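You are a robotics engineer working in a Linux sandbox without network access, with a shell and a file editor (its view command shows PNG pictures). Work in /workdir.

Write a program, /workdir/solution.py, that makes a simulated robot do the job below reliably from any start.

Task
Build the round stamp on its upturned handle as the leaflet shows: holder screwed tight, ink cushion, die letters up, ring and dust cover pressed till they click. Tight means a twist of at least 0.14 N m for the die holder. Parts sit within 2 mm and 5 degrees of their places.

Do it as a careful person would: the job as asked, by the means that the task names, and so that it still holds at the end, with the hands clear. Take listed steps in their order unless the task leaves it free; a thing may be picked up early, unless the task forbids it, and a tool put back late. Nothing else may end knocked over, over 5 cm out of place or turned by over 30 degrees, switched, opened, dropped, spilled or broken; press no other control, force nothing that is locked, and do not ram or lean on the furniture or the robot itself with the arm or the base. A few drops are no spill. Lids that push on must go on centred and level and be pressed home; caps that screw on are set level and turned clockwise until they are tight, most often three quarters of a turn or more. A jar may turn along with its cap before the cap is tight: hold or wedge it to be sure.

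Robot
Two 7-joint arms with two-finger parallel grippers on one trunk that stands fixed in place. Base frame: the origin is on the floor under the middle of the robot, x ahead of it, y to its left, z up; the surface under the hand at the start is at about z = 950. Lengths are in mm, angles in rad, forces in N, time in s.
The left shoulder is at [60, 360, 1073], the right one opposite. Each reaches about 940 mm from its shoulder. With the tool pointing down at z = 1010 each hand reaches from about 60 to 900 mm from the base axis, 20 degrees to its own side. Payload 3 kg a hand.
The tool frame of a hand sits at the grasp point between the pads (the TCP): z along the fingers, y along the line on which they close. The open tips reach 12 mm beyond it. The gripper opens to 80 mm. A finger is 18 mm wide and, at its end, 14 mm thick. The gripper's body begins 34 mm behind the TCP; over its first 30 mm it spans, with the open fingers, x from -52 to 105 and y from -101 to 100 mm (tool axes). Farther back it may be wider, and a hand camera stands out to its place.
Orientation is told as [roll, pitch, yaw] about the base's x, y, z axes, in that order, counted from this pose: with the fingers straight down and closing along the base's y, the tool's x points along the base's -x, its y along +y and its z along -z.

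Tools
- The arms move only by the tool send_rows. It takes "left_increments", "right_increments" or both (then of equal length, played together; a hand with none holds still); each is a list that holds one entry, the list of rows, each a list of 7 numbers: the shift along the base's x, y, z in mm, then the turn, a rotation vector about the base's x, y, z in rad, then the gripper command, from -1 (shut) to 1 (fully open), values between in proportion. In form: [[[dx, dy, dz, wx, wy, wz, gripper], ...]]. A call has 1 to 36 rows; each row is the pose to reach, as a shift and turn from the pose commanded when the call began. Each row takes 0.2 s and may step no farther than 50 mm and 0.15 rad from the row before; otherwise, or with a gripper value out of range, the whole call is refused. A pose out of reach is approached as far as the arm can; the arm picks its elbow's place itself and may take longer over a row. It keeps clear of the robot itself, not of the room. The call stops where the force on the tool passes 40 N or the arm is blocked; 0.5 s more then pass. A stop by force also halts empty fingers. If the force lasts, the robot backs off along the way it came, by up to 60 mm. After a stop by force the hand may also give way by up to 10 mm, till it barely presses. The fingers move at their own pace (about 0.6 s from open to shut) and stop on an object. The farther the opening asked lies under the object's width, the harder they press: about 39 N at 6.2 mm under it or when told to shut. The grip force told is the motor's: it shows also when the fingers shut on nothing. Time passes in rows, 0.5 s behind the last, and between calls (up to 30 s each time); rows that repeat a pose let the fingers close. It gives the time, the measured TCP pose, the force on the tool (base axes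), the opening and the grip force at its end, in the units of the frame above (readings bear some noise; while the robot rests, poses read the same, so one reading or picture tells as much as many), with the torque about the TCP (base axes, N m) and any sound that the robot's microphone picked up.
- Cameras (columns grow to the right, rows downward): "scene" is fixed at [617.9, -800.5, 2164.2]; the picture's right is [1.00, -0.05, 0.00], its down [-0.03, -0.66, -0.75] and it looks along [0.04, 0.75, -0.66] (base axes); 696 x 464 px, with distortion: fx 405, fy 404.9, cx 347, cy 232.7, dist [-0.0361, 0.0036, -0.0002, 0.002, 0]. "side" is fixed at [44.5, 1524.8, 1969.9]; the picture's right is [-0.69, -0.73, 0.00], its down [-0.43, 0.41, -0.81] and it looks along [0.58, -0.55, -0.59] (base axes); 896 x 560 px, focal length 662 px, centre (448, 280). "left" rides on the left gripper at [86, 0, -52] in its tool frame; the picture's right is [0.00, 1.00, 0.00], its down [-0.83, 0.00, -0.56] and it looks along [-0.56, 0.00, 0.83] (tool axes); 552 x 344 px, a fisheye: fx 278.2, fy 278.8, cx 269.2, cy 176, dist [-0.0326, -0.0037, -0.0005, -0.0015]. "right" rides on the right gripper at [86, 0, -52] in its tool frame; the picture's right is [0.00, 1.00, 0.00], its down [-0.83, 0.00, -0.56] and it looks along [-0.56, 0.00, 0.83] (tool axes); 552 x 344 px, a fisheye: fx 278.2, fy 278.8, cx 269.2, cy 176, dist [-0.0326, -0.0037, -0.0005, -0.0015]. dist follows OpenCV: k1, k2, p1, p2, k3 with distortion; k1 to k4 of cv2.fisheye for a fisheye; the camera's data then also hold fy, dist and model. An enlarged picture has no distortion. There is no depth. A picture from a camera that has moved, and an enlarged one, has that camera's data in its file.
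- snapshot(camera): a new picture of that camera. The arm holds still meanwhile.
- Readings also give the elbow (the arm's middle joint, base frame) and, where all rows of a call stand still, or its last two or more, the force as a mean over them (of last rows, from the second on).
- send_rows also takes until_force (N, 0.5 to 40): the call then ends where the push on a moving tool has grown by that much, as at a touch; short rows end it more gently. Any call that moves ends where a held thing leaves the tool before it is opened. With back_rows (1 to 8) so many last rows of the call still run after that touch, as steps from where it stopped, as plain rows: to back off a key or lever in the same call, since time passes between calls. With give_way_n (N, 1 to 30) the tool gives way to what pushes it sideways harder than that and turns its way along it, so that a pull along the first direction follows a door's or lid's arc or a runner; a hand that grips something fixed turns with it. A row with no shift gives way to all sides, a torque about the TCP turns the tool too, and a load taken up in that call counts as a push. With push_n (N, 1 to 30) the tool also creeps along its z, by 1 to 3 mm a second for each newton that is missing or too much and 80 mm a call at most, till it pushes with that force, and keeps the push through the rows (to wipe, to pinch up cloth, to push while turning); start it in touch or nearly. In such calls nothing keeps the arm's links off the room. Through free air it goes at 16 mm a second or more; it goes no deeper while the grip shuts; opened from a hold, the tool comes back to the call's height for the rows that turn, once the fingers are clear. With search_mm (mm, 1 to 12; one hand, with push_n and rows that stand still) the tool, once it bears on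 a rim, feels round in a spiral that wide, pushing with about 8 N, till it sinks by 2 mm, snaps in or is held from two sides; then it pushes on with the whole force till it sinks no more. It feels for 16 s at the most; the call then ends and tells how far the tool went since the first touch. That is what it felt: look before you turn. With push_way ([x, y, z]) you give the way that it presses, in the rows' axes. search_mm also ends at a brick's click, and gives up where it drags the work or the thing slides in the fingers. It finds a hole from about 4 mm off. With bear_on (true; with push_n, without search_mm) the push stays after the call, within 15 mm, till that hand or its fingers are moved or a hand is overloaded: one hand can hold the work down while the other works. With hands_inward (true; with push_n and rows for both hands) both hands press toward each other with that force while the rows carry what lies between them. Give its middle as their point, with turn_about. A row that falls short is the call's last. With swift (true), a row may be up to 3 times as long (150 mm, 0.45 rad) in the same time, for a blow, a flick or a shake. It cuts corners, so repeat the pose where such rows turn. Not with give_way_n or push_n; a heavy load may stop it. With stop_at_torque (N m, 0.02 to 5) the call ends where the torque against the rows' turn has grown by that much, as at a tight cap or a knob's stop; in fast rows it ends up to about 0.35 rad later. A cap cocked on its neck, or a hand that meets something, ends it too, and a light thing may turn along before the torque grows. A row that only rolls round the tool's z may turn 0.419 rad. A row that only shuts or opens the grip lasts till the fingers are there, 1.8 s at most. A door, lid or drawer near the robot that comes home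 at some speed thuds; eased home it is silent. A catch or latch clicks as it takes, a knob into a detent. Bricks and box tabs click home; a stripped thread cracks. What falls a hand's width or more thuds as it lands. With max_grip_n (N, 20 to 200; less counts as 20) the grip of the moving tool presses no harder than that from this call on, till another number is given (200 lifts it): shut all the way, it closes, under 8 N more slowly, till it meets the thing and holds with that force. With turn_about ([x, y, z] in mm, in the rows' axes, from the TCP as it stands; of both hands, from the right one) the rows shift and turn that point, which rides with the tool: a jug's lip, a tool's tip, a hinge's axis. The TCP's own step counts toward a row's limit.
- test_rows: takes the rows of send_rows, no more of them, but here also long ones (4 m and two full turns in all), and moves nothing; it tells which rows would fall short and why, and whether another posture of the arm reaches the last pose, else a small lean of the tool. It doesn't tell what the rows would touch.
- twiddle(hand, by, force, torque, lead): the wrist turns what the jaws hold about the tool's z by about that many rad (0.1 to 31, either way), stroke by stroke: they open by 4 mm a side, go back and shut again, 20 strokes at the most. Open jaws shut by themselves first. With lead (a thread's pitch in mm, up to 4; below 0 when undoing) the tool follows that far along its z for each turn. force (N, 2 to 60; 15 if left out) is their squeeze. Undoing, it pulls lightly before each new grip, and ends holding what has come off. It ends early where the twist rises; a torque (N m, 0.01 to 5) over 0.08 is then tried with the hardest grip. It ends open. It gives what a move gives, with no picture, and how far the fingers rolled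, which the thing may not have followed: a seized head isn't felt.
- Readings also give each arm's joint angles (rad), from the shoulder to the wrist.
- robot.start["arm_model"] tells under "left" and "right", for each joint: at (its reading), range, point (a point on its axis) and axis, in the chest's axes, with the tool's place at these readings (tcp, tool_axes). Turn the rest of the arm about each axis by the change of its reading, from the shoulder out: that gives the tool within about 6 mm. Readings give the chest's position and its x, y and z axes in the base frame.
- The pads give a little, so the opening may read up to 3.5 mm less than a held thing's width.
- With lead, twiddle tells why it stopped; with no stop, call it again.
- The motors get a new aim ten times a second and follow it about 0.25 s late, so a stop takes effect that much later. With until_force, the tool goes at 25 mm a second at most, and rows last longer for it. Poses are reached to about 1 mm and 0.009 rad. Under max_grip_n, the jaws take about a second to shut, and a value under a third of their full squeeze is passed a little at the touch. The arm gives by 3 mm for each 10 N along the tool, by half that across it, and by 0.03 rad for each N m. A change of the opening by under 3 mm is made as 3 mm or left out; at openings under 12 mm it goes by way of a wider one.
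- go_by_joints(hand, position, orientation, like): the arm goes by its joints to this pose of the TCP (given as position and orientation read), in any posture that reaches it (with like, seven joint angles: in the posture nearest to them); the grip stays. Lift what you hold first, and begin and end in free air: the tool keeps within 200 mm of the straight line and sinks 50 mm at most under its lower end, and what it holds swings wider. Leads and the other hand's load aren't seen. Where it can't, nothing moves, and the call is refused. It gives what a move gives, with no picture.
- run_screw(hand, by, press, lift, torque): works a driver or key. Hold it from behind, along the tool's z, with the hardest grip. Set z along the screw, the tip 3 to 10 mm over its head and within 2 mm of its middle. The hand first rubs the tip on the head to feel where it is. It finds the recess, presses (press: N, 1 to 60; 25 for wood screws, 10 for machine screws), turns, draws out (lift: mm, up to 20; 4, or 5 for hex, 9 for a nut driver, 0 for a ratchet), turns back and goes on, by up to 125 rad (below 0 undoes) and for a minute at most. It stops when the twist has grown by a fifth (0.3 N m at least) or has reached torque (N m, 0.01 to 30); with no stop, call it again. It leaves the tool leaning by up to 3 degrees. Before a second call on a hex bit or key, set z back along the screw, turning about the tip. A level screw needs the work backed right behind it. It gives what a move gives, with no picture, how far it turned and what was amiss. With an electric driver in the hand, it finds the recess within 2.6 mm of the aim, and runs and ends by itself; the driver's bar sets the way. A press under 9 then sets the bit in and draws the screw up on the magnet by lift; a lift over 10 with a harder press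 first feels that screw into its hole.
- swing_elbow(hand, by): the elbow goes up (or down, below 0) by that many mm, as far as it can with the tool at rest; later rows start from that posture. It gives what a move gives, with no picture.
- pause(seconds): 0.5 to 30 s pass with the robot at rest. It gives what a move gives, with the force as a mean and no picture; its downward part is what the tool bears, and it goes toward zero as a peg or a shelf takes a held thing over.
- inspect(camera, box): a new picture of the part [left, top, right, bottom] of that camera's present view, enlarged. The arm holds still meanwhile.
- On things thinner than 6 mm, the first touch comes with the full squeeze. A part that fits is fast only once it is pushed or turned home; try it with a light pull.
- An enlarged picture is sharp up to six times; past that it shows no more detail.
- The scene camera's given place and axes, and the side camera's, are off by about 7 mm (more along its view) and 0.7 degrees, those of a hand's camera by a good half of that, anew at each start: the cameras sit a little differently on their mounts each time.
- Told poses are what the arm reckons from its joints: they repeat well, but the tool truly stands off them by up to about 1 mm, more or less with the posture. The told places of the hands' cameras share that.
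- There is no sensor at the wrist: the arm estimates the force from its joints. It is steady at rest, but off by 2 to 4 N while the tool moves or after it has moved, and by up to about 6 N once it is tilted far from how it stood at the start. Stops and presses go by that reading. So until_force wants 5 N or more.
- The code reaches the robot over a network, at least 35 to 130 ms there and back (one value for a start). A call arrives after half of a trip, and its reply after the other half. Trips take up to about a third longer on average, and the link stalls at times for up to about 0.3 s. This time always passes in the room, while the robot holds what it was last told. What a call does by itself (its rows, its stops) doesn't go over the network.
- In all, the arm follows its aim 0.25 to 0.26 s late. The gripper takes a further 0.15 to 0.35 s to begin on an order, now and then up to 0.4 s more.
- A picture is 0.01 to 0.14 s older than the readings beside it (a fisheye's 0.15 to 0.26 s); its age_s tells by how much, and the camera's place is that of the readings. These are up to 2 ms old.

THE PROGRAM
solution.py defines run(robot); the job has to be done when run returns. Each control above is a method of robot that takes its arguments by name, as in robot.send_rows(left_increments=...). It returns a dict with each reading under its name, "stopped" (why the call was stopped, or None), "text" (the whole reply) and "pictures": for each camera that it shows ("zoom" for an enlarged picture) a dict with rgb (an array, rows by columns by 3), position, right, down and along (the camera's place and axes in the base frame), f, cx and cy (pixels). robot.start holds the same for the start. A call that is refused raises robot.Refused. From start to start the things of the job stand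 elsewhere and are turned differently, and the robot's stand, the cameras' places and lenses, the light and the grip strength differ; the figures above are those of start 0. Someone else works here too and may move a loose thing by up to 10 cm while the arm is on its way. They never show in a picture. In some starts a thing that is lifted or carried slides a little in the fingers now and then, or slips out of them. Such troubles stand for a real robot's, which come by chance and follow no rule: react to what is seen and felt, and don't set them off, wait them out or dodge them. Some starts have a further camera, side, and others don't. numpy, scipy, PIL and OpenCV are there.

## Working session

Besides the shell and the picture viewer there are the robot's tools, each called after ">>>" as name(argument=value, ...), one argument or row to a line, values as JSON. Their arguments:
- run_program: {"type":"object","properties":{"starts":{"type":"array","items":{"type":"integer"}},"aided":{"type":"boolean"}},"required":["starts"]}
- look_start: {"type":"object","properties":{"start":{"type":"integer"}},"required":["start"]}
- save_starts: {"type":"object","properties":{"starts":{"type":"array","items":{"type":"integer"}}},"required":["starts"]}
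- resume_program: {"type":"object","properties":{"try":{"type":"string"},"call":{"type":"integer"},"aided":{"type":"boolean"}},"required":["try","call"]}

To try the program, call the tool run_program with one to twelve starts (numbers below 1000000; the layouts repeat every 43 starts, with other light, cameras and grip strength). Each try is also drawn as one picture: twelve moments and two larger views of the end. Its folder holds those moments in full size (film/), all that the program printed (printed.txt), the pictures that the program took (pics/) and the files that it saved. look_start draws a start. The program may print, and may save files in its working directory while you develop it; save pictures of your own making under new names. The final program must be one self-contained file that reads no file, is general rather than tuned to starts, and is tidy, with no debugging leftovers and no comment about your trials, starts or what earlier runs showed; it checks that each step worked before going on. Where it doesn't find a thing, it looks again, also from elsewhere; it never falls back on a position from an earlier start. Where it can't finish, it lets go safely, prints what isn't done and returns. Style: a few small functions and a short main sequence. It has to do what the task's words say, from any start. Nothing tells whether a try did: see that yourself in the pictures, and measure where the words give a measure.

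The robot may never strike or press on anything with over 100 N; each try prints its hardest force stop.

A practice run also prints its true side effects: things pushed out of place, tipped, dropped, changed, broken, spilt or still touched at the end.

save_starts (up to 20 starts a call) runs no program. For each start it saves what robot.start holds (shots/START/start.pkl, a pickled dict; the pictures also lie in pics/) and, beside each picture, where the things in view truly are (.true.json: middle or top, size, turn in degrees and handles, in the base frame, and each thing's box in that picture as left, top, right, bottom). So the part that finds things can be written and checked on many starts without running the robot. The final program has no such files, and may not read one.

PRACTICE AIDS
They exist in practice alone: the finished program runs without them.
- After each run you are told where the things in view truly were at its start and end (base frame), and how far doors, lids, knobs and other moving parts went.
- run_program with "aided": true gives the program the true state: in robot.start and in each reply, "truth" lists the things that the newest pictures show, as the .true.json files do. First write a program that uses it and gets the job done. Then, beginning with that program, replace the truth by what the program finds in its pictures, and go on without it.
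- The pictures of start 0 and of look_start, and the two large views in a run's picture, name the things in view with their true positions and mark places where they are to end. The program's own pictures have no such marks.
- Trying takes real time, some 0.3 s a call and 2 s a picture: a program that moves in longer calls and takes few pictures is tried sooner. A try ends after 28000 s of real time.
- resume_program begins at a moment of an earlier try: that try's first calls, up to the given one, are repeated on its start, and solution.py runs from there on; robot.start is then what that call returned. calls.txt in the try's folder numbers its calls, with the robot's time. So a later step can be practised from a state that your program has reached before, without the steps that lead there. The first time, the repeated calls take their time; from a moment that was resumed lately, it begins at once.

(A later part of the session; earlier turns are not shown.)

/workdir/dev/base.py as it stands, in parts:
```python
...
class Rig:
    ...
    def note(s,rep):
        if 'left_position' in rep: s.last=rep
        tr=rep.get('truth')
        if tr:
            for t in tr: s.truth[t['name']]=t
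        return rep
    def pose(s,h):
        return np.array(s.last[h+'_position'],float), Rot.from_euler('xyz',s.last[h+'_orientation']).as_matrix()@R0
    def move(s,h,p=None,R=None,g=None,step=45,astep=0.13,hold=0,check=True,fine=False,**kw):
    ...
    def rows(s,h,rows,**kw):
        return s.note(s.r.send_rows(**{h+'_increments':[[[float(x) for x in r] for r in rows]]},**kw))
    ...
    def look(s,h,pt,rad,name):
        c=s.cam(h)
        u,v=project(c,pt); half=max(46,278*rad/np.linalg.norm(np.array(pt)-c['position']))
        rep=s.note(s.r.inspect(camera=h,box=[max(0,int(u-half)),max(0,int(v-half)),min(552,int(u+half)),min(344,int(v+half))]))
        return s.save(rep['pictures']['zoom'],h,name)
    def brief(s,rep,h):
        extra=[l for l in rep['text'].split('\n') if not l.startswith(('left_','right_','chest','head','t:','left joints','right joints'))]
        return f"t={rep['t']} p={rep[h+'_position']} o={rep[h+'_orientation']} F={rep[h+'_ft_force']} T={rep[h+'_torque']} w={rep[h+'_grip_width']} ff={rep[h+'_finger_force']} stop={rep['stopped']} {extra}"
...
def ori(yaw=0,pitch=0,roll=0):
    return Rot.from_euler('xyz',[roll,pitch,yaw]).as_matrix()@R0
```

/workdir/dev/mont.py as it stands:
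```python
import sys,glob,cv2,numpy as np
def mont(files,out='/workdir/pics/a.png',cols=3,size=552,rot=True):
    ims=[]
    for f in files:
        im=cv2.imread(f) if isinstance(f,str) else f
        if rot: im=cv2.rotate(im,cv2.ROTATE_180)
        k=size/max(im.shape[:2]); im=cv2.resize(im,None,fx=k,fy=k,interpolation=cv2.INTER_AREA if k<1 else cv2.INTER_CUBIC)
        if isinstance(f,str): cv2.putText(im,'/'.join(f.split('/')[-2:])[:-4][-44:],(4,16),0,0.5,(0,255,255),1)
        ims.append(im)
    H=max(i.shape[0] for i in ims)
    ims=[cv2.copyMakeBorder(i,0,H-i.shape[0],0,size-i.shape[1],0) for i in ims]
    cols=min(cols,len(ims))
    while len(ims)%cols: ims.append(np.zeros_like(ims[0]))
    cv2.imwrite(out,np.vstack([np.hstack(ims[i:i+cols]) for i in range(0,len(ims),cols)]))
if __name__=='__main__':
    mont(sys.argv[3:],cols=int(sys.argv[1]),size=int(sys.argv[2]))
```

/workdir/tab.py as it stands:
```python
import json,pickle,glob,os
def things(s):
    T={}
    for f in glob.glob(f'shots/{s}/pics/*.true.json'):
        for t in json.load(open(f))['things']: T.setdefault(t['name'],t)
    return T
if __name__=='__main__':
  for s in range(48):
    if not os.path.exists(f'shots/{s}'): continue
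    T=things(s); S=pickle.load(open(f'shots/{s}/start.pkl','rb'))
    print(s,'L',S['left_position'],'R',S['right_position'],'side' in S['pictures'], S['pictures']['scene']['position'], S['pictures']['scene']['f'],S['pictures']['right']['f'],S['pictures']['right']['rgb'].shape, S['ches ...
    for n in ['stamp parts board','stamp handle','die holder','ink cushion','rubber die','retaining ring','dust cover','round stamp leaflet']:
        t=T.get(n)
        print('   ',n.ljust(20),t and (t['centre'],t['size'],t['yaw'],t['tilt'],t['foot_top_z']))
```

View /workdir/pics/a.png

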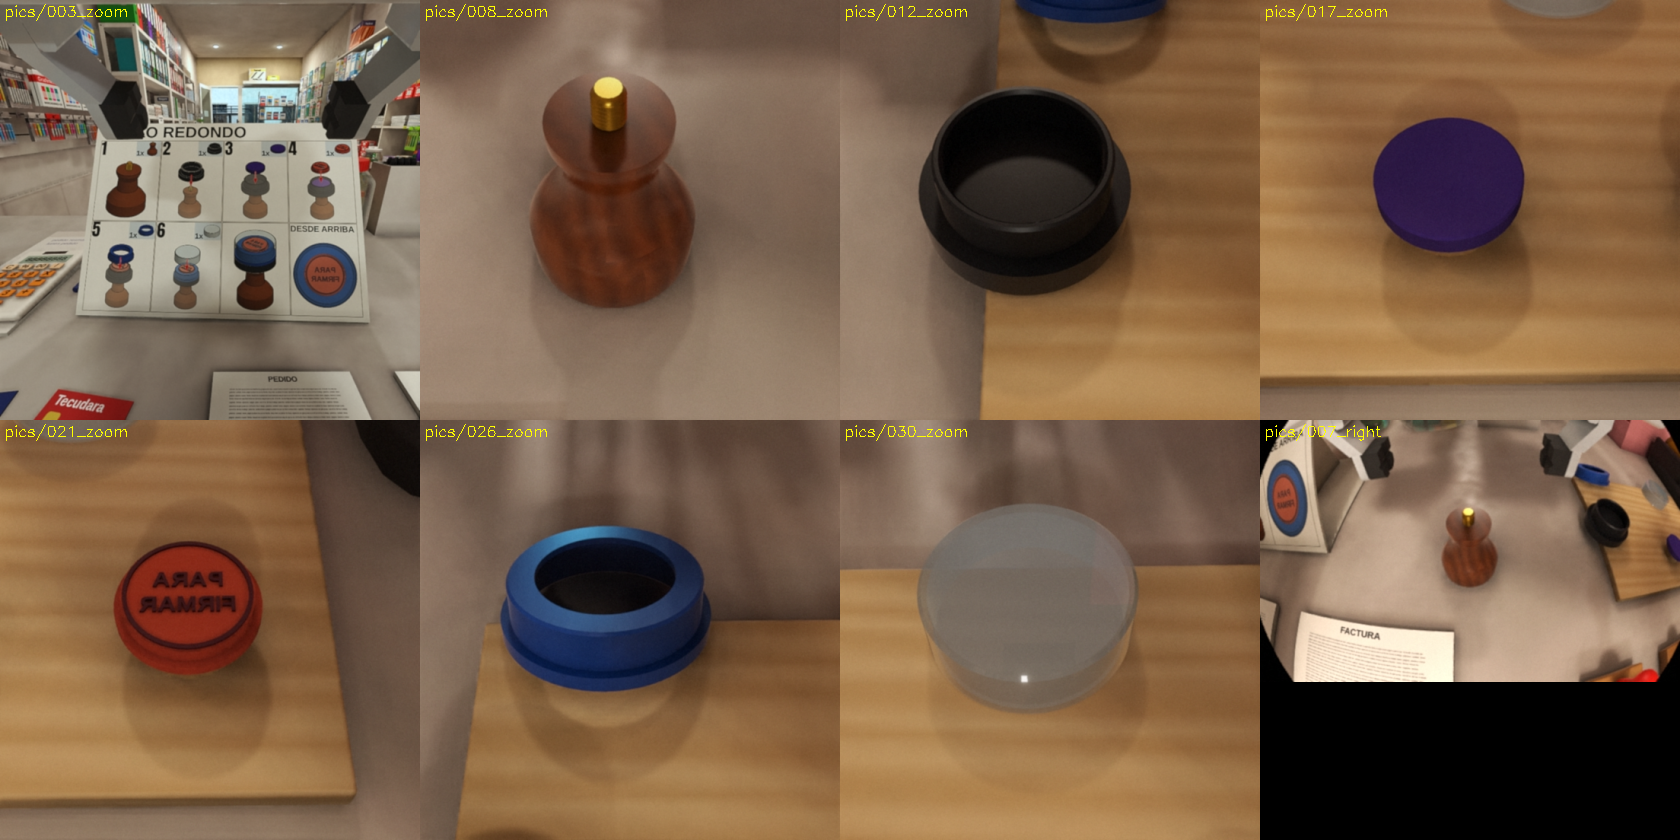

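```bash
cd /workdir && cat runs/010_start37/solution.py; cat runs/014_start37/solution.py; tail -5 runs/014_start37/calls.txt; tail -30 runs/014_start37/printed.txt; python3 -c "
from tab import *
T=things(37)
for n,t in T.items(): print(n,t['centre'],t['size'],t['yaw'],t['tilt'],t['foot_top_z'])"
```

```text
import sys; sys.path.insert(0,'/workdir/dev')
from base import *
def run(robot):
    g=Rig(robot)
    T={k:np.array(v['centre']) for k,v in g.truth.items()}
    g.move('left',[300,330,1200],ori())
    c=T['rubber die']
    g.move('right',c+[0,0,150],ori())
    g.move('left',[400,120,1172],ori(-np.pi/2,-0.98))
    spot=np.array([400,0,1130.])
    for n,dz,yaw in [('die holder',13,0),('ink cushion',12,0),('rubber die',10,0),('dust cover',10,1.2),('stamp handle',32,0)]:
        g.move('right',T[n]+[0,0,150],ori(yaw))
        g.move('right',T[n]+[0,0,dz],g=0.7,step=25)
        for k in range(3):
            print(n,g.brief(g.move('right',g=-1,hold=4),'right'))
            g.look('right',g.pose('right')[0]-[0,0,dz],36,n+'_grip')
            rep=g.move('right',T[n]+[0,0,dz+40],step=8,check=False,hold=2)
            print('  lift',g.brief(rep,'right'))
            if rep['right_grip_width']>15: break
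            g.move('right',g=0.7,hold=3); g.move('right',T[n]+[0,0,dz],step=25)
        g.move('right',T[n]+[0,0,150],hold=2)
        g.look('right',g.pose('right')[0]-[0,0,dz],36,n+'_hand')
        g.move('right',[500,-100,1150],ori(np.pi/2))
        g.move('right',spot+[0,0,dz],hold=2)
        g.look('left',spot,36,n+'_side')
        rep=g.move('right',spot+[0,0,dz+100],hold=2)
        print('  up',g.brief(rep,'right'))
        assert rep['right_grip_width']>15
        g.look('left',spot+[0,0,100],36,n+'_under')
        g.move('right',[500,-100,1200])
        if n=='stamp handle':
            g.move('right',[330,-100,1100]); g.move('right',[330,-100,982+dz+.5],step=20);g.move('right',g=0.7,hold=3);g.move('right',[330,-100,1100],hold=2);g.look('right',[330,-100,990],50,'end'); break
        g.move('right',T[n]+[0,0,150],ori(yaw))
        g.move('right',T[n]+[0,0,dz+0.5],step=25)
        g.move('right',g=0.7,hold=3)
        g.move('right',T[n]+[0,0,150])
import sys; sys.path.insert(0,'/workdir/dev')
from base import *
def run(robot):
    g=Rig(robot); h='right'
    g.note(robot.pause(seconds=0.5)); g.g={'left':1,'right':-1}
    S=np.array([331,-58.5,0.])
    def at(p,z): return np.array([p[0],p[1],z])
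    def tr(tag,rep):
        g.look('left',at(S,1010),45,tag)
        a,b=[g.truth[n] for n in('stamp handle','die holder')]
        print(tag,g.brief(rep,h)[:130],(rep['stopped'] or '')[20:90],a['centre'],a['yaw'],b['centre'],b['yaw'],'rel',(b['yaw']-a['yaw'])%360, 'heard' in rep['text'])
    def unload():
        for k in range(8):
            F=g.last[h+'_ft_force'][2]
            if F<4: break
            g.rows(h,[[0,0,(F-2)*0.3,0,0,0,-1]]*2)
            print('   unload',g.brief(g.last,h)[:100])
    for push in (15,25,30):
        unload(); z=g.pose(h)[0][2]
        g.move(h,g=0.45,hold=3,check=False); g.move(h,at(S,1034),ori(1.4),fine=True); rep=g.move(h,g=-1,hold=4)
        rep=g.rows(h,[[0,0,0,0,0,0,-1]]*8,push_n=push); tr('pushed',rep)
        for k in range(5):
            rep=g.rows(h,[[0,0,0,0,0,-0.06*(i+1),-1] for i in range(6)],push_n=push)
            tr(f'turn{push}',rep)
231 465.9 s inspect
232 467.7 s send_rows
233 467.8 s inspect
234 469.6 s send_rows
235 469.7 s inspect
   unload t=402.5 p=[330.5, -59.2, 1030.2] o=[0.006, 0.0, -1.002] F=[1.8, 0.0, 10.5] T=[0.14, 0.26, 0.07] w=42
   unload t=403.4 p=[330.4, -59.3, 1030.3] o=[0.004, 0.0, -1.002] F=[1.6, -1.7, 6.4] T=[0.14, 0.2, 0.07] w=42.
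   unload t=404.4 p=[329.6, -60.2, 1030.4] o=[-0.002, 0.0, -1.002] F=[0.9, -1.5, 2.8] T=[0.05, 0.19, 0.04] w=4
pushed t=415.7 p=[331.1, -58.5, 1034.4] o=[0.002, 0.0, 1.402] F=[-1.6, -2.1, 13.6] T=[-0.17, 0.23, -0.02] w=42.6 ff=36.2 stop=None []  [331.0, -61.0, 982.0] 108.0 [331.0, -61.0, 1016.0] -44.0 rel 208.0 False
turn15 t=417.5 p=[331.8, -58.8, 1033.9] o=[0.002, -0.004, 1.039] F=[-0.8, -1.6, 15.8] T=[-0.17, 0.2, 0.09] w=42.6 ff=35.9 stop=None []  [331.0, -61.0, 982.0] 107.0 [331.0, -61.0, 1016.0] -65.0 rel 188.0 False
turn15 t=419.4 p=[331.6, -57.6, 1034.1] o=[0.005, -0.009, 0.681] F=[0.6, 1.9, 16.1] T=[-0.18, 0.25, 0.11] w=42.6 ff=36.0 stop=None []  [330.0, -59.0, 982.0] 99.0 [330.0, -59.0, 1016.0] -86.0 rel 175.0 False
turn15 t=421.2 p=[331.2, -57.5, 1034.0] o=[0.004, -0.004, 0.321] F=[1.0, -0.2, 14.6] T=[-0.05, 0.35, 0.11] w=42.6 ff=35.8 stop=None []  [329.0, -58.0, 982.0] 80.0 [329.0, -58.0, 1016.0] -106.0 rel 174.0 False
turn15 t=423.1 p=[331.7, -58.0, 1034.0] o=[0.007, -0.007, -0.042] F=[1.9, -0.1, 14.1] T=[-0.24, 0.32, 0.06] w=42.6 ff=36.2 stop=None []  [329.0, -58.0, 982.0] 60.0 [329.0, -58.0, 1016.0] -127.0 rel 173.0 False
turn15 t=424.9 p=[332.1, -58.3, 1033.9] o=[0.007, 0.0, -0.4] F=[3.7, -1.6, 12.5] T=[-0.29, 0.42, 0.09] w=42.6 ff=35.8 stop=None []  [330.0, -58.0, 982.0] 39.0 [330.0, -58.0, 1016.0] -147.0 rel 174.0 False
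   unload t=426.0 p=[331.8, -58.3, 1033.9] o=[0.007, 0.0, -0.402] F=[3.3, -0.2, 7.4] T=[-0.17, 0.59, 0.02] w=4
   unload t=427.0 p=[331.7, -58.5, 1034.0] o=[0.009, 0.0, -0.402] F=[3.7, -0.4, 3.3] T=[-0.11, 0.52, 0.01] w=4
pushed t=437.7 p=[331.5, -57.7, 1033.7] o=[-0.011, -0.012, 1.396] F=[-1.7, -5.3, 24.8] T=[-0.07, 0.24, 0.06] w=42.9 ff=35.8 stop=None []  [331.0, -57.0, 982.0] 39.0 [331.0, -57.0, 1016.0] -148.0 rel 173.0 False
turn25 t=439.5 p=[332.8, -56.6, 1033.6] o=[-0.005, -0.016, 1.037] F=[1.8, 1.1, 23.6] T=[-0.05, 0.31, 0.18] w=42.9 ff=36.0 stop=None []  [333.0, -56.0, 982.0] 23.0 [333.0, -56.0, 1016.0] -168.0 rel 169.0 False
turn25 t=441.4 p=[332.5, -56.3, 1033.4] o=[-0.003, -0.015, 0.679] F=[1.5, -0.9, 25.8] T=[0.03, 0.33, 0.19] w=42.9 ff=35.8 stop=None []  [333.0, -56.0, 982.0] 6.0 [333.0, -56.0, 1016.0] 171.0 rel 165.0 False
turn25 t=443.4 p=[332.2, -55.8, 1032.9] o=[0.002, -0.012, 0.316] F=[0.3, 1.4, 24.4] T=[0.04, 0.32, 0.01] w=42.9 ff=36.2 stop=None []  [333.0, -56.0, 982.0] -15.0 [333.0, -56.0, 1016.0] 151.0 rel 166.0 False
turn25 t=445.3 p=[332.5, -56.6, 1032.8] o=[0.005, -0.012, -0.04] F=[-0.1, -2.6, 24.6] T=[-0.02, 0.23, 0.17] w=42.9 ff=35.8 stop=None []  [333.0, -57.0, 982.0] -35.0 [333.0, -57.0, 1016.0] 130.0 rel 165.0 False
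turn25 t=447.1 p=[332.6, -56.8, 1032.6] o=[0.007, -0.009, -0.401] F=[3.0, -1.5, 24.4] T=[-0.1, 0.22, 0.1] w=42.9 ff=35.9 stop=None []  [333.0, -57.0, 982.0] -56.0 [333.0, -57.0, 1016.0] 110.0 rel 166.0 False
   unload t=448.2 p=[332.6, -56.9, 1032.6] o=[0.007, -0.007, -0.405] F=[3.2, 0.1, 11.2] T=[0.03, 0.14, 0.0] w=
   unload t=449.2 p=[331.8, -57.8, 1032.7] o=[0.005, -0.005, -0.405] F=[2.5, -0.9, 5.3] T=[0.17, 0.23, 0.03] w
   unload t=450.1 p=[331.4, -58.2, 1032.7] o=[0.005, -0.003, -0.407] F=[2.4, -0.9, 3.7] T=[0.15, 0.23, 0.02] w
pushed t=460.3 p=[331.9, -57.8, 1033.6] o=[-0.011, -0.007, 1.394] F=[-4.2, -5.4, 29.4] T=[-0.15, 0.19, 0.11] w=42.8 ff=36.0 stop=None []  [332.0, -58.0, 982.0] -55.0 [332.0, -58.0, 1016.0] 110.0 rel 165.0 False
turn30 t=462.1 p=[332.7, -56.1, 1032.1] o=[-0.007, -0.014, 1.046] F=[1.4, -0.4, 28.7] T=[-0.2, 0.34, 0.32] w=42.6 ff=35.7 stop=None []  [332.0, -57.0, 982.0] -71.0 [332.0, -57.0, 1016.0] 93.0 rel 164.0 False
turn30 t=464.0 p=[333.0, -55.8, 1031.8] o=[-0.003, -0.013, 0.684] F=[2.0, -2.1, 29.1] T=[-0.12, 0.37, 0.14] w=42.6 ff=35.3 stop=None []  [332.0, -56.0, 982.0] -91.0 [332.0, -56.0, 1016.0] 72.0 rel 163.0 False
turn30 t=465.9 p=[332.9, -55.5, 1031.5] o=[0.0, -0.012, 0.326] F=[1.1, -3.5, 29.5] T=[0.07, 0.26, 0.28] w=42.6 ff=35.7 stop=None []  [332.0, -56.0, 982.0] -110.0 [332.0, -56.0, 1016.0] 52.0 rel 162.0 False
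turn30 t=467.7 p=[333.1, -55.7, 1031.1] o=[0.007, -0.012, -0.033] F=[2.2, -0.4, 29.4] T=[0.08, 0.21, 0.1] w=42.6 ff=35.5 stop=None []  [332.0, -56.0, 982.0] -130.0 [332.0, -56.0, 1016.0] 32.0 rel 162.0 False
turn30 t=469.6 p=[333.1, -56.5, 1030.8] o=[0.01, -0.005, -0.396] F=[1.4, -1.2, 28.4] T=[-0.26, 0.31, 0.24] w=42.6 ff=35.1 stop=None []  [332.0, -56.0, 982.0] -151.0 [332.0, -56.0, 1016.0] 11.0 rel 162.0 False
stamp handle [589.0, 132.0, 982.0] [46.0, 46.0, 64.0] -75.0 0 [950.0, 1014.0]
ink cushion [585.0, -83.0, 973.0] [38.0, 38.0, 7.0] -91.0 0 [970.0, 977.0]
rubber die [584.0, -163.0, 974.0] [38.0, 38.0, 9.0] -91.0 0 [970.0, 979.0]
die holder [583.0, 17.0, 971.0] [54.0, 54.0, 24.0] 80.0 0 [959.0, 983.0]
retaining ring [665.0, -11.0, 966.0] [54.0, 54.0, 15.0] -142.0 0 [959.0, 974.0]
dust cover [692.0, -133.0, 968.0] [54.0, 54.0, 18.0] 26.0 0 [959.0, 976.0]
round stamp leaflet [670.0, 393.0, 1083.0] [420.0, 193.0, 265.0] -93.0 0 [950.0, 1215.0]
invoice book [478.0, 200.0, 954.0] [150.0, 85.0, 8.0] -90.0 0 [950.0, 958.0]
copia fiel stamp [458.0, -100.0, 980.0] [60.0, 28.0, 60.0] -90.0 0 [950.0, 1010.0]
ink pad [470.0, -230.0, 957.0] [110.0, 70.0, 15.0] -90.0 0 [950.0, 965.0]
pagado stamp [458.0, 0.0, 980.0] [60.0, 28.0, 60.0] -90.0 0 [950.0, 1010.0]
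red jar lid [915.0, 184.0, 1124.0] [111.0, 108.0, 24.0] -90.0 0 [1112.0, 1136.0]
order book [478.0, 400.0, 954.0] [150.0, 85.0, 8.0] -90.0 0 [950.0, 958.0]
highlighter [887.0, 174.0, 1051.0] [22.0, 82.0, 13.0] 19.0 0 [1045.0, 1058.0]
stamp parts board [625.0, -84.0, 960.0] [240.0, 170.0, 20.0] -91.0 0 [950.0, 970.0]
```

```bash
cd /workdir && cat > solution.py <<'EOF'
import sys; sys.path.insert(0,'/workdir/dev')
from base import *
def run(robot):
    g=Rig(robot); h='right'
    g.note(robot.pause(seconds=0.5)); g.g={'left':1,'right':-1}
    def at(p,z): return np.array([p[0],p[1],z],float)
    def unload():
        for k in range(8):
            F=g.last[h+'_ft_force'][2]
            if F<4: break
            g.rows(h,[[0,0,(F-2)*0.3,0,0,0,g.g[h]]]*2)
    def tr(tag,rep):
        g.look('left',at(S,1025),40,tag)
        print(tag,g.brief(rep,h))
        print('     ',[(n[:6],t['centre'],t['tilt'],t['foot_top_z']) for n,t in g.truth.items() if n in('stamp handle','die holder','ink cushion','rubber die','retaining ring','dust cover') and t['centre'][0]<400])
    S=np.array([332,-56.,0])
    unload(); g.move(h,g=0.6,hold=3,check=False); g.move(h,at(S,1110),ori(0),hold=2)
    g.look(h,at(S,1025),45,'top'); S=np.array(g.truth['die holder']['centre']); print(S)
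    T={'ink cushion':[585,-83,977],'rubber die':[584,-163,978],'retaining ring':[665,-11,974],'dust cover':[692,-133,976.5]}
    for n,bite,hgt in [('ink cushion',4,7),('rubber die',5.5,8),('retaining ring',9,15),('dust cover',9,17.5)]:
        P=np.array(T[n],float); tcp=P+[0,0,12.8-bite]
        g.move(h,at(P,1110),ori(0),g=0.7,hold=2); g.look(h,P,40,n+'_above')
        g.move(h,tcp,step=25,fine=True); rep=g.move(h,g=-1,hold=4); print(n,g.brief(rep,h))
        g.move(h,g=0.7,hold=3); g.move(h,tcp,ori(1.57),fine=True); rep=g.move(h,g=-1,hold=4); print(n,g.brief(rep,h))
        g.look(h,P,36,n+'_grip')
        g.move(h,at(P,1075),step=15,hold=2); g.look(h,g.pose(h)[0]-[0,0,12],36,n+'_hand')
        g.move(h,at(S,1075),ori(0),step=30,fine=True); tr(n+'_over',g.last)
        z0=1028+hgt+12.8-bite
        g.move(h,at(S,z0+3),step=10,fine=True); tr(n+'_near',g.last)
        if n in('ink cushion','rubber die'):
            rep=g.rows(h,[[0,0,-1.0*(i+1),0,0,0,-1] for i in range(14)],until_force=6); tr(n+'_touch',rep)
            g.rows(h,[[0,0,0.7,0,0,0,-1]]*2)
            rep=g.move(h,g=0.2,hold=3,check=False); tr(n+'_open',rep)
        else:
            for k in range(12):
                rep=g.rows(h,[[0,0,-1.0*(i+1),0,0,0,-1] for i in range(2)]+[[0,0,-2,0,0,0,-1]]); tr(n+'_down',rep)
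                if rep['right_ft_force'][2]>28 or 'heard' in rep['text']: break
            rep=g.rows(h,[[0,0,0,0,0,0,-1]]*8,push_n=28); tr(n+'_push',rep)
            unload(); rep=g.move(h,g=0.7,hold=3,check=False); tr(n+'_open',rep)
        g.move(h,at(S,1110),ori(0),hold=2); g.look(h,at(S,1025),45,n+'_done')
EOF
```

```text
(no output)
```

>>> resume_program(
  try="runs/014_start37",
  call=235,
  aided=true,
)

```text
start 37: the program ran to its end; ended at 629 s after 149 calls; force stops 0; side effects: none; picture: runs/016_start37/film.png
truly, at the start (base frame, mm): stamp handle middle [589.0, 132.0, 982.0], turned -75.0 degrees; ink cushion middle [585.0, -83.0, 973.0], turned -91.0 degrees; rubber die middle [584.0, -163.0, 974.0], turned -91.0 degrees; die holder middle [583.0, 17.0, 971.0], turned 80.0 degrees; retaining ring middle [665.0, -11.0, 966.0], turned -142.0 degrees; dust cover middle [692.0, -133.0, 968.0], turned 26.0 degrees; round stamp leaflet middle [670.0, 393.0, 1083.0], turned -93.0 degrees; invoice book middle [478.0, 200.0, 954.0], turned -90.0 degrees; copia fiel stamp middle [458.0, -100.0, 980.0], turned -90.0 degrees; ink pad middle [470.0, -230.0, 957.0], turned -90.0 degrees; pagado stamp middle [458.0, 0.0, 980.0], turned -90.0 degrees; red jar lid middle [915.0, 184.0, 1124.0], turned -90.0 degrees; order book middle [478.0, 400.0, 954.0], turned -90.0 degrees; highlighter middle [887.0, 174.0, 1051.0], turned 19.0 degrees; stamp parts board middle [625.0, -84.0, 960.0], turned -91.0 degrees; highlighter middle [895.0, 206.0, 1038.0], turned -48.0 degrees
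truly, at the end (base frame, mm): stamp handle middle [331.0, -58.0, 982.0], turned -152.0 degrees; ink cushion middle [331.0, -58.0, 1021.0], turned 180.0 degrees; rubber die middle [331.0, -58.0, 1029.0], turned 178.0 degrees; die holder middle [331.0, -58.0, 1016.0], turned 11.0 degrees; retaining ring middle [331.0, -58.0, 1024.0], turned 127.0 degrees; dust cover middle [331.0, -58.0, 1029.0], turned -63.0 degrees; invoice book middle [478.0, 200.0, 954.0], turned -90.0 degrees; copia fiel stamp middle [458.0, -100.0, 980.0], turned -90.0 degrees; pagado stamp middle [458.0, 0.0, 980.0], turned -90.0 degrees; ink pad middle [470.0, -230.0, 957.0], turned -90.0 degrees; order book middle [478.0, 400.0, 954.0], turned -90.0 degrees; stamp parts board middle [625.0, -84.0, 960.0], turned -91.0 degrees; round stamp leaflet middle [670.0, 393.0, 1083.0], turned -93.0 degrees
truly, parts that move: tape dispenser roll turns from 0 (shut) to 360 (open) degrees: 0 at the start, 0 to 0 on the way, 0 at the end
, [331.0, -58.0, 1031.0], 1, [1021.0, 1040.0])]
dust cover_down t=619.1 p=[331.3, -57.6, 1042.7] o=[0.003, 0.002, 0.0] F=[-1.0, -0.7, 5.2] T=[-0.18, 0.02, 0.14] w=52.8 ff=35.2 stop=None []
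      [('stamp ', [331.0, -58.0, 982.0], 0, [950.0, 1014.0]), ('ink cu', [331.0, -58.0, 1021.0], 0, [1017.0, 1024.0]), ('rubber', [331.0, -58.0, 1029.0], 0, [1024.0, 1033.0]), ('die ho', [331.0, -58.0, 1016.0], 0, [1004.0, 1029.0]), ('retain', [331.0, -58.0, 1024.0], 0, [1016.0, 1031.0]), ('dust c', [331.0, -58.0, 1030.0], 1, [1021.0, 1039.0])]
dust cover_down t=620.3 p=[331.2, -57.5, 1042.6] o=[0.005, 0.0, 0.0] F=[0.0, -0.2, 9.6] T=[-0.2, 0.02, 0.15] w=52.8 ff=35.6 stop=None []
      [('stamp ', [331.0, -58.0, 982.0], 0, [950.0, 1014.0]), ('ink cu', [331.0, -58.0, 1021.0], 0, [1017.0, 1024.0]), ('rubber', [331.0, -57.0, 1028.0], 0, [1024.0, 1033.0]), ('die ho', [331.0, -58.0, 1016.0], 0, [1004.0, 1029.0]), ('retain', [331.0, -58.0, 1024.0], 0, [1016.0, 1031.0]), ('dust c', [331.0, -57.0, 1030.0], 1, [1021.0, 1039.0])]
dust cover_down t=621.6 p=[330.9, -57.4, 1041.4] o=[0.002, 0.0, -0.002] F=[-2.4, -2.9, 12.4] T=[-0.16, -0.06, 0.02] w=52.8 ff=36.2 stop=None ['heard: snap']
      [('stamp ', [331.0, -58.0, 982.0], 0, [950.0, 1014.0]), ('ink cu', [331.0, -57.0, 1021.0], 0, [1017.0, 1024.0]), ('rubber', [331.0, -57.0, 1029.0], 0, [1024.0, 1033.0]), ('die ho', [331.0, -58.0, 1016.0], 0, [1004.0, 1029.0]), ('retain', [331.0, -58.0, 1024.0], 0, [1016.0, 1031.0]), ('dust c', [331.0, -58.0, 1029.0], 0, [1020.0, 1038.0])]
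dust cover_push t=623.8 p=[331.1, -57.1, 1041.4] o=[0.002, 0.0, -0.003] F=[-5.1, -6.8, 29.1] T=[-0.29, 0.02, 0.0] w=52.8 ff=35.6 stop=None []
      [('stamp ', [331.0, -57.0, 982.0], 0, [950.0, 1014.0]), ('ink cu', [331.0, -57.0, 1021.0], 0, [1017.0, 1024.0]), ('rubber', [331.0, -57.0, 1028.0], 0, [1024.0, 1033.0]), ('die ho', [331.0, -57.0, 1016.0], 0, [1004.0, 1029.0]), ('retain', [331.0, -57.0, 1024.0], 0, [1016.0, 1031.0]), ('dust c', [331.0, -57.0, 1029.0], 0, [1020.0, 1038.0])]
dust cover_open t=627.7 p=[331.5, -58.1, 1040.3] o=[0.005, 0.003, 0.0] F=[0.0, -1.4, 0.4] T=[-0.01, -0.01, 0.14] w=67.8 ff=0.0 stop=None []
      [('stamp ', [331.0, -58.0, 982.0], 0, [950.0, 1014.0]), ('ink cu', [331.0, -58.0, 1021.0], 0, [1017.0, 1024.0]), ('rubber', [331.0, -58.0, 1029.0], 0, [1024.0, 1033.0]), ('die ho', [331.0, -58.0, 1016.0], 0, [1004.0, 1029.0]), ('retain', [331.0, -58.0, 1024.0], 0, [1016.0, 1031.0]), ('dust c', [331.0, -58.0, 1029.0], 0, [1020.0, 1038.0])]
```

```bash
cd /workdir && sed -e "s/('stamp '[^)]*), //; s/('die ho'[^)]*), //" runs/016_start37/printed.txt | cut -c1-260; ls runs/016_start37/*.png | wc -l
```

```text
[ 331.  -58. 1016.]
ink cushion t=484.2 p=[584.5, -83.6, 986.1] o=[0.007, 0.0, -0.002] F=[1.5, -1.1, 2.1] T=[-0.01, 0.31, 0.11] w=36.3 ff=36.1 stop=None []
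ink cushion t=492.1 p=[585.9, -83.2, 985.6] o=[0.003, -0.002, 1.573] F=[1.5, -1.6, -0.4] T=[-0.02, 0.26, 0.08] w=36.3 ff=36.3 stop=None []
ink cushion_over t=498.6 p=[331.4, -57.8, 1075.4] o=[0.002, -0.003, -0.002] F=[1.3, 1.4, 1.9] T=[-0.2, 0.13, 0.0] w=36.1 ff=36.4 stop=None []
      [('ink cu', [331.0, -58.0, 1063.0], 0, [1060.0, 1067.0]), ('die ho', [331.0, -58.0, 1016.0], 0, [1004.0, 1029.0])]
ink cushion_near t=500.8 p=[330.8, -57.7, 1046.7] o=[0.0, 0.008, -0.002] F=[0.6, 0.3, 1.5] T=[-0.05, 0.21, 0.11] w=36.1 ff=36.1 stop=None []
      [('ink cu', [330.0, -58.0, 1035.0], 1, [1031.0, 1038.0]), ('die ho', [331.0, -58.0, 1016.0], 0, [1004.0, 1029.0])]
ink cushion_touch t=503.5 p=[330.0, -57.9, 1041.5] o=[0.0, 0.008, -0.002] F=[0.3, 0.7, 1.4] T=[-0.05, 0.04, 0.02] w=36.1 ff=36.4 stop=stopped in row 10 (right hand): the force on the tool changed by as much as was asked; the commanded pose now lies on the row'
      [('ink cu', [330.0, -58.0, 1030.0], 1, [1026.0, 1033.0]), ('die ho', [330.0, -58.0, 1016.0], 0, [1004.0, 1029.0])]
ink cushion_open t=506.1 p=[330.3, -57.8, 1042.8] o=[0.0, 0.007, -0.002] F=[0.1, 0.9, 0.9] T=[-0.11, 0.05, 0.09] w=48.1 ff=0.0 stop=None []
      [('ink cu', [331.0, -58.0, 1021.0], 0, [1017.0, 1024.0]), ('die ho', [330.0, -58.0, 1016.0], 0, [1004.0, 1029.0])]
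rubber die t=514.8 p=[583.6, -163.4, 985.3] o=[0.0, 0.0, 0.007] F=[2.6, -0.2, 1.5] T=[-0.15, 0.32, 0.05] w=34.8 ff=34.8 stop=None []
rubber die t=523.1 p=[583.4, -162.6, 984.9] o=[-0.004, 0.0, 1.569] F=[2.2, -1.1, 1.6] T=[-0.06, 0.34, 0.11] w=34.8 ff=35.2 stop=None []
rubber die_over t=530.0 p=[332.1, -58.0, 1075.6] o=[-0.003, 0.003, 0.001] F=[2.5, 1.8, 1.0] T=[-0.3, 0.37, 0.05] w=34.8 ff=35.6 stop=None []
      [('ink cu', [331.0, -58.0, 1021.0], 0, [1017.0, 1024.0]), ('rubber', [331.0, -58.0, 1065.0], 0, [1061.0, 1070.0]), ('die ho', [330.0, -58.0, 1016.0], 0, [1004.0, 1029.0])]
rubber die_near t=532.2 p=[331.5, -57.9, 1046.8] o=[-0.003, 0.003, 0.001] F=[1.7, 0.5, 1.2] T=[-0.15, 0.3, 0.07] w=34.8 ff=35.3 stop=None []
      [('ink cu', [331.0, -58.0, 1021.0], 0, [1017.0, 1024.0]), ('rubber', [330.0, -58.0, 1037.0], 0, [1032.0, 1041.0]), ('die ho', [330.0, -58.0, 1016.0], 0, [1004.0, 1029.0])]
rubber die_touch t=534.7 p=[331.4, -57.8, 1041.4] o=[-0.003, 0.003, 0.001] F=[2.4, 0.7, 2.6] T=[-0.23, 0.32, 0.06] w=34.8 ff=35.2 stop=stopped in row 9 (right hand): the force on the tool changed by as much as was asked; the commanded pose now lies on the row'
      [('ink cu', [331.0, -58.0, 1021.0], 0, [1017.0, 1024.0]), ('rubber', [330.0, -58.0, 1031.0], 0, [1027.0, 1036.0]), ('die ho', [330.0, -58.0, 1016.0], 0, [1004.0, 1029.0])]
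rubber die_open t=537.5 p=[331.4, -57.9, 1041.8] o=[-0.003, 0.003, 0.001] F=[2.1, 0.6, 2.3] T=[-0.15, 0.38, -0.01] w=47.7 ff=0.1 stop=None []
      [('ink cu', [330.0, -58.0, 1021.0], 0, [1017.0, 1024.0]), ('rubber', [330.0, -58.0, 1029.0], 0, [1024.0, 1033.0]), ('die ho', [330.0, -58.0, 1016.0], 0, [1004.0, 1029.0])]
retaining ring t=546.4 p=[665.3, -11.9, 977.8] o=[0.004, 0.003, 0.004] F=[-0.6, 0.2, 1.9] T=[-0.23, 0.08, 0.15] w=47.7 ff=36.0 stop=None []
retaining ring t=554.6 p=[665.1, -11.0, 978.0] o=[0.002, -0.003, 1.567] F=[1.1, -0.1, -0.3] T=[-0.09, 0.19, 0.01] w=47.7 ff=36.2 stop=None []
retaining ring_over t=561.3 p=[331.7, -58.1, 1075.0] o=[0.004, 0.0, 0.0] F=[1.2, 0.6, -0.4] T=[-0.19, 0.24, 0.04] w=47.7 ff=36.0 stop=None []
      [('ink cu', [330.0, -58.0, 1021.0], 0, [1017.0, 1024.0]), ('rubber', [330.0, -58.0, 1029.0], 0, [1024.0, 1033.0]), ('retain', [331.0, -58.0, 1064.0], 0, [1056.0, 1071.0])]
retaining ring_near t=563.6 p=[330.4, -57.8, 1049.9] o=[0.004, 0.0, 0.0] F=[0.4, -0.5, 1.2] T=[-0.22, 0.19, 0.14] w=47.7 ff=35.6 stop=None []
      [('ink cu', [330.0, -58.0, 1021.0], 0, [1017.0, 1024.0]), ('rubber', [330.0, -58.0, 1029.0], 0, [1024.0, 1033.0]), ('retain', [329.0, -58.0, 1039.0], 0, [1031.0, 1046.0])]
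retaining ring_down t=564.9 p=[330.8, -58.0, 1047.8] o=[0.004, 0.0, 0.0] F=[-0.3, 0.3, 1.5] T=[-0.06, 0.13, 0.1] w=47.7 ff=35.6 stop=None []
      [('ink cu', [330.0, -58.0, 1021.0], 0, [1017.0, 1024.0]), ('rubber', [330.0, -58.0, 1029.0], 0, [1024.0, 1033.0]), ('retain', [330.0, -58.0, 1036.0], 0, [1029.0, 1044.0])]
retaining ring_down t=566.1 p=[331.0, -58.2, 1045.6] o=[0.004, 0.0, 0.0] F=[0.2, -0.4, 1.5] T=[-0.02, 0.18, 0.01] w=47.7 ff=35.6 stop=None []
      [('ink cu', [330.0, -58.0, 1021.0], 0, [1017.0, 1024.0]), ('rubber', [330.0, -58.0, 1029.0], 0, [1024.0, 1033.0]), ('retain', [330.0, -58.0, 1034.0], 0, [1027.0, 1042.0])]
retaining ring_down t=567.4 p=[330.9, -57.9, 1043.4] o=[0.004, 0.0, 0.0] F=[1.0, -0.3, 1.8] T=[-0.11, 0.3, 0.05] w=47.7 ff=35.7 stop=None []
      [('ink cu', [330.0, -58.0, 1021.0], 0, [1017.0, 1024.0]), ('rubber', [330.0, -58.0, 1029.0], 0, [1024.0, 1033.0]), ('retain', [330.0, -58.0, 1032.0], 0, [1025.0, 1040.0])]
retaining ring_down t=568.6 p=[330.9, -58.0, 1042.1] o=[0.004, 0.0, 0.0] F=[0.8, -0.5, 1.6] T=[-0.1, 0.15, 0.16] w=47.7 ff=35.8 stop=None []
      [('ink cu', [330.0, -58.0, 1021.0], 0, [1017.0, 1024.0]), ('rubber', [330.0, -58.0, 1029.0], 0, [1024.0, 1033.0]), ('retain', [330.0, -58.0, 1031.0], 0, [1023.0, 1038.0])]
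retaining ring_down t=569.9 p=[330.8, -57.9, 1039.8] o=[0.004, 0.0, 0.0] F=[0.4, -0.2, 1.3] T=[-0.12, 0.22, 0.07] w=47.7 ff=36.1 stop=None []
      [('ink cu', [330.0, -58.0, 1021.0], 0, [1017.0, 1024.0]), ('rubber', [330.0, -58.0, 1029.0], 0, [1024.0, 1033.0]), ('retain', [330.0, -58.0, 1029.0], 0, [1021.0, 1036.0])]
retaining ring_down t=571.2 p=[330.8, -58.0, 1037.8] o=[0.004, 0.0, 0.0] F=[0.3, 0.5, 0.7] T=[-0.14, 0.22, 0.06] w=47.7 ff=35.4 stop=None []
      [('ink cu', [330.0, -58.0, 1021.0], 0, [1017.0, 1024.0]), ('rubber', [330.0, -58.0, 1029.0], 0, [1024.0, 1033.0]), ('retain', [330.0, -58.0, 1027.0], 0, [1019.0, 1034.0])]
retaining ring_down t=572.4 p=[331.0, -57.9, 1035.9] o=[0.004, 0.0, 0.0] F=[0.9, 0.6, 1.6] T=[-0.2, 0.23, 0.12] w=47.7 ff=35.7 stop=None []
      [('ink cu', [330.0, -58.0, 1021.0], 0, [1017.0, 1024.0]), ('rubber', [330.0, -58.0, 1029.0], 0, [1024.0, 1033.0]), ('retain', [330.0, -58.0, 1025.0], 0, [1017.0, 1032.0])]
retaining ring_down t=573.6 p=[331.2, -57.7, 1035.8] o=[0.004, -0.002, 0.0] F=[0.5, 0.3, 5.6] T=[-0.2, 0.23, 0.13] w=47.7 ff=36.5 stop=None []
      [('ink cu', [330.0, -58.0, 1021.0], 0, [1017.0, 1024.0]), ('rubber', [330.0, -58.0, 1029.0], 0, [1024.0, 1033.0]), ('retain', [330.0, -58.0, 1025.0], 0, [1017.0, 1032.0])]
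retaining ring_down t=574.9 p=[331.3, -57.7, 1035.7] o=[0.005, -0.003, 0.0] F=[0.9, 0.8, 10.6] T=[-0.19, 0.24, 0.08] w=47.7 ff=36.3 stop=None []
      [('ink cu', [330.0, -58.0, 1021.0], 0, [1017.0, 1024.0]), ('rubber', [330.0, -58.0, 1028.0], 0, [1024.0, 1033.0]), ('retain', [330.0, -58.0, 1025.0], 0, [1017.0, 1032.0])]
retaining ring_down t=576.1 p=[331.5, -57.7, 1035.6] o=[0.005, -0.003, 0.0] F=[-0.1, -0.1, 15.4] T=[-0.18, 0.26, 0.05] w=47.7 ff=36.5 stop=None []
      [('ink cu', [330.0, -58.0, 1021.0], 0, [1017.0, 1024.0]), ('rubber', [330.0, -58.0, 1028.0], 0, [1024.0, 1033.0]), ('retain', [331.0, -58.0, 1024.0], 0, [1017.0, 1032.0])]
retaining ring_down t=577.4 p=[331.3, -58.0, 1034.7] o=[0.004, -0.003, 0.0] F=[-2.3, -0.6, 19.1] T=[-0.22, 0.26, 0.05] w=47.7 ff=35.9 stop=None ['heard: snap']
      [('ink cu', [330.0, -58.0, 1021.0], 0, [1017.0, 1024.0]), ('rubber', [330.0, -58.0, 1028.0], 0, [1024.0, 1033.0]), ('retain', [330.0, -58.0, 1023.0], 0, [1016.0, 1031.0])]
retaining ring_push t=579.7 p=[331.5, -57.9, 1034.6] o=[0.005, -0.005, 0.0] F=[-2.7, -1.4, 26.6] T=[-0.19, 0.25, 0.08] w=47.7 ff=35.8 stop=None []
      [('ink cu', [331.0, -58.0, 1021.0], 0, [1017.0, 1024.0]), ('rubber', [330.0, -58.0, 1028.0], 0, [1024.0, 1033.0]), ('retain', [330.0, -58.0, 1023.0], 0, [1016.0, 1031.0])]
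retaining ring_open t=585.4 p=[331.4, -58.3, 1034.8] o=[0.003, -0.002, 0.005] F=[0.3, 0.6, 0.8] T=[-0.13, 0.14, 0.06] w=67.6 ff=0.0 stop=None []
      [('ink cu', [330.0, -58.0, 1021.0], 0, [1017.0, 1024.0]), ('rubber', [330.0, -58.0, 1029.0], 0, [1024.0, 1033.0]), ('retain', [330.0, -58.0, 1024.0], 0, [1016.0, 1031.0])]
dust cover t=594.6 p=[691.7, -132.2, 980.0] o=[-0.002, -0.005, 0.005] F=[0.8, -3.1, 1.2] T=[0.18, 0.26, 0.12] w=52.8 ff=35.3 stop=None []
dust cover t=602.5 p=[692.3, -133.3, 980.1] o=[-0.007, 0.002, 1.564] F=[1.1, -0.8, 0.0] T=[0.01, 0.29, 0.06] w=52.8 ff=35.4 stop=None []
dust cover_over t=609.2 p=[330.5, -57.7, 1074.9] o=[0.005, 0.0, 0.0] F=[0.8, 0.1, -0.2] T=[-0.03, 0.11, 0.09] w=52.8 ff=35.3 stop=None []
      [('ink cu', [330.0, -58.0, 1021.0], 0, [1017.0, 1024.0]), ('rubber', [330.0, -58.0, 1029.0], 0, [1024.0, 1033.0]), ('retain', [330.0, -58.0, 1024.0], 0, [1016.0, 1031.0]), ('dust c', [331.0, -58.0, 1062.0], 1, [1053.0, 1072.0])]
dust cover_near t=611.4 p=[331.3, -58.0, 1052.5] o=[0.005, 0.0, 0.0] F=[0.7, 1.2, 0.3] T=[-0.11, 0.25, 0.15] w=52.8 ff=36.0 stop=None []
      [('ink cu', [330.0, -58.0, 1021.0], 0, [1017.0, 1024.0]), ('rubber', [330.0, -58.0, 1029.0], 0, [1024.0, 1033.0]), ('retain', [330.0, -58.0, 1024.0], 0, [1016.0, 1031.0]), ('dust c', [331.0, -58.0, 1040.0], 1, [1031.0, 1049.0])]
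dust cover_down t=612.7 p=[331.0, -58.2, 1051.5] o=[0.003, 0.001, 0.0] F=[0.1, 0.7, 2.7] T=[-0.21, 0.34, 0.14] w=52.8 ff=35.6 stop=None []
      [('ink cu', [330.0, -58.0, 1021.0], 0, [1017.0, 1024.0]), ('rubber', [330.0, -58.0, 1029.0], 0, [1024.0, 1033.0]), ('retain', [330.0, -58.0, 1024.0], 0, [1016.0, 1031.0]), ('dust c', [331.0, -58.0, 1039.0], 0, [1030.0, 1048.0])]
dust cover_down t=614.0 p=[330.9, -58.5, 1049.4] o=[0.005, 0.001, 0.0] F=[0.2, 0.7, 2.0] T=[-0.34, 0.22, 0.1] w=52.8 ff=36.1 stop=None []
      [('ink cu', [330.0, -58.0, 1021.0], 0, [1017.0, 1024.0]), ('rubber', [330.0, -58.0, 1029.0], 0, [1024.0, 1033.0]), ('retain', [330.0, -58.0, 1024.0], 0, [1016.0, 1031.0]), ('dust c', [331.0, -58.0, 1037.0], 1, [1028.0, 1046.0])]
dust cover_down t=615.3 p=[331.2, -57.8, 1046.5] o=[0.003, 0.003, 0.0] F=[0.7, 0.2, -0.3] T=[-0.04, 0.19, 0.15] w=52.8 ff=36.2 stop=None []
      [('ink cu', [331.0, -58.0, 1021.0], 0, [1017.0, 1024.0]), ('rubber', [331.0, -58.0, 1029.0], 0, [1024.0, 1033.0]), ('retain', [331.0, -58.0, 1024.0], 0, [1016.0, 1031.0]), ('dust c', [331.0, -58.0, 1034.0], 1, [1025.0, 1043.0])]
dust cover_down t=616.6 p=[331.3, -57.8, 1044.4] o=[0.003, 0.003, 0.0] F=[0.6, -0.1, 0.3] T=[-0.06, 0.15, 0.16] w=52.8 ff=36.1 stop=None []
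      [('ink cu', [331.0, -58.0, 1021.0], 0, [1017.0, 1024.0]), ('rubber', [331.0, -58.0, 1029.0], 0, [1024.0, 1033.0]), ('retain', [331.0, -58.0, 1024.0], 0, [1016.0, 1031.0]), ('dust c', [331.0, -58.0, 1032.0], 1, [1023.0, 1041.0])]
dust cover_down t=617.8 p=[331.3, -57.9, 1043.1] o=[0.003, 0.003, 0.0] F=[0.1, -0.1, 0.5] T=[-0.11, 0.09, 0.17] w=52.8 ff=35.5 stop=None []
      [('ink cu', [331.0, -58.0, 1021.0], 0, [1017.0, 1024.0]), ('rubber', [331.0, -58.0, 1029.0], 0, [1024.0, 1033.0]), ('retain', [331.0, -58.0, 1024.0], 0, [1016.0, 1031.0]), ('dust c', [331.0, -58.0, 1031.0], 1, [1021.0, 1040.0])]
dust cover_down t=619.1 p=[331.3, -57.6, 1042.7] o=[0.003, 0.002, 0.0] F=[-1.0, -0.7, 5.2] T=[-0.18, 0.02, 0.14] w=52.8 ff=35.2 stop=None []
      [('ink cu', [331.0, -58.0, 1021.0], 0, [1017.0, 1024.0]), ('rubber', [331.0, -58.0, 1029.0], 0, [1024.0, 1033.0]), ('retain', [331.0, -58.0, 1024.0], 0, [1016.0, 1031.0]), ('dust c', [331.0, -58.0, 1030.0], 1, [1021.0, 1039.0])]
dust cover_down t=620.3 p=[331.2, -57.5, 1042.6] o=[0.005, 0.0, 0.0] F=[0.0, -0.2, 9.6] T=[-0.2, 0.02, 0.15] w=52.8 ff=35.6 stop=None []
      [('ink cu', [331.0, -58.0, 1021.0], 0, [1017.0, 1024.0]), ('rubber', [331.0, -57.0, 1028.0], 0, [1024.0, 1033.0]), ('retain', [331.0, -58.0, 1024.0], 0, [1016.0, 1031.0]), ('dust c', [331.0, -57.0, 1030.0], 1, [1021.0, 1039.0])]
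dust cover_down t=621.6 p=[330.9, -57.4, 1041.4] o=[0.002, 0.0, -0.002] F=[-2.4, -2.9, 12.4] T=[-0.16, -0.06, 0.02] w=52.8 ff=36.2 stop=None ['heard: snap']
      [('ink cu', [331.0, -57.0, 1021.0], 0, [1017.0, 1024.0]), ('rubber', [331.0, -57.0, 1029.0], 0, [1024.0, 1033.0]), ('retain', [331.0, -58.0, 1024.0], 0, [1016.0, 1031.0]), ('dust c', [331.0, -58.0, 1029.0], 0, [1020.0, 1038.0])]
dust cover_push t=623.8 p=[331.1, -57.1, 1041.4] o=[0.002, 0.0, -0.003] F=[-5.1, -6.8, 29.1] T=[-0.29, 0.02, 0.0] w=52.8 ff=35.6 stop=None []
      [('ink cu', [331.0, -57.0, 1021.0], 0, [1017.0, 1024.0]), ('rubber', [331.0, -57.0, 1028.0], 0, [1024.0, 1033.0]), ('retain', [331.0, -57.0, 1024.0], 0, [1016.0, 1031.0]), ('dust c', [331.0, -57.0, 1029.0], 0, [1020.0, 1038.0])]
dust cover_open t=627.7 p=[331.5, -58.1, 1040.3] o=[0.005, 0.003, 0.0] F=[0.0, -1.4, 0.4] T=[-0.01, -0.01, 0.14] w=67.8 ff=0.0 stop=None []
      [('ink cu', [331.0, -58.0, 1021.0], 0, [1017.0, 1024.0]), ('rubber', [331.0, -58.0, 1029.0], 0, [1024.0, 1033.0]), ('retain', [331.0, -58.0, 1024.0], 0, [1016.0, 1031.0]), ('dust c', [331.0, -58.0, 1029.0], 0, [1020.0, 1038.0])]
53
```

```bash
cd /workdir && python3 dev/mont.py 5 330 runs/016_start37/*{top,_hand,_near,_touch,_open,_done}.png
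```

```text
(no output)
```

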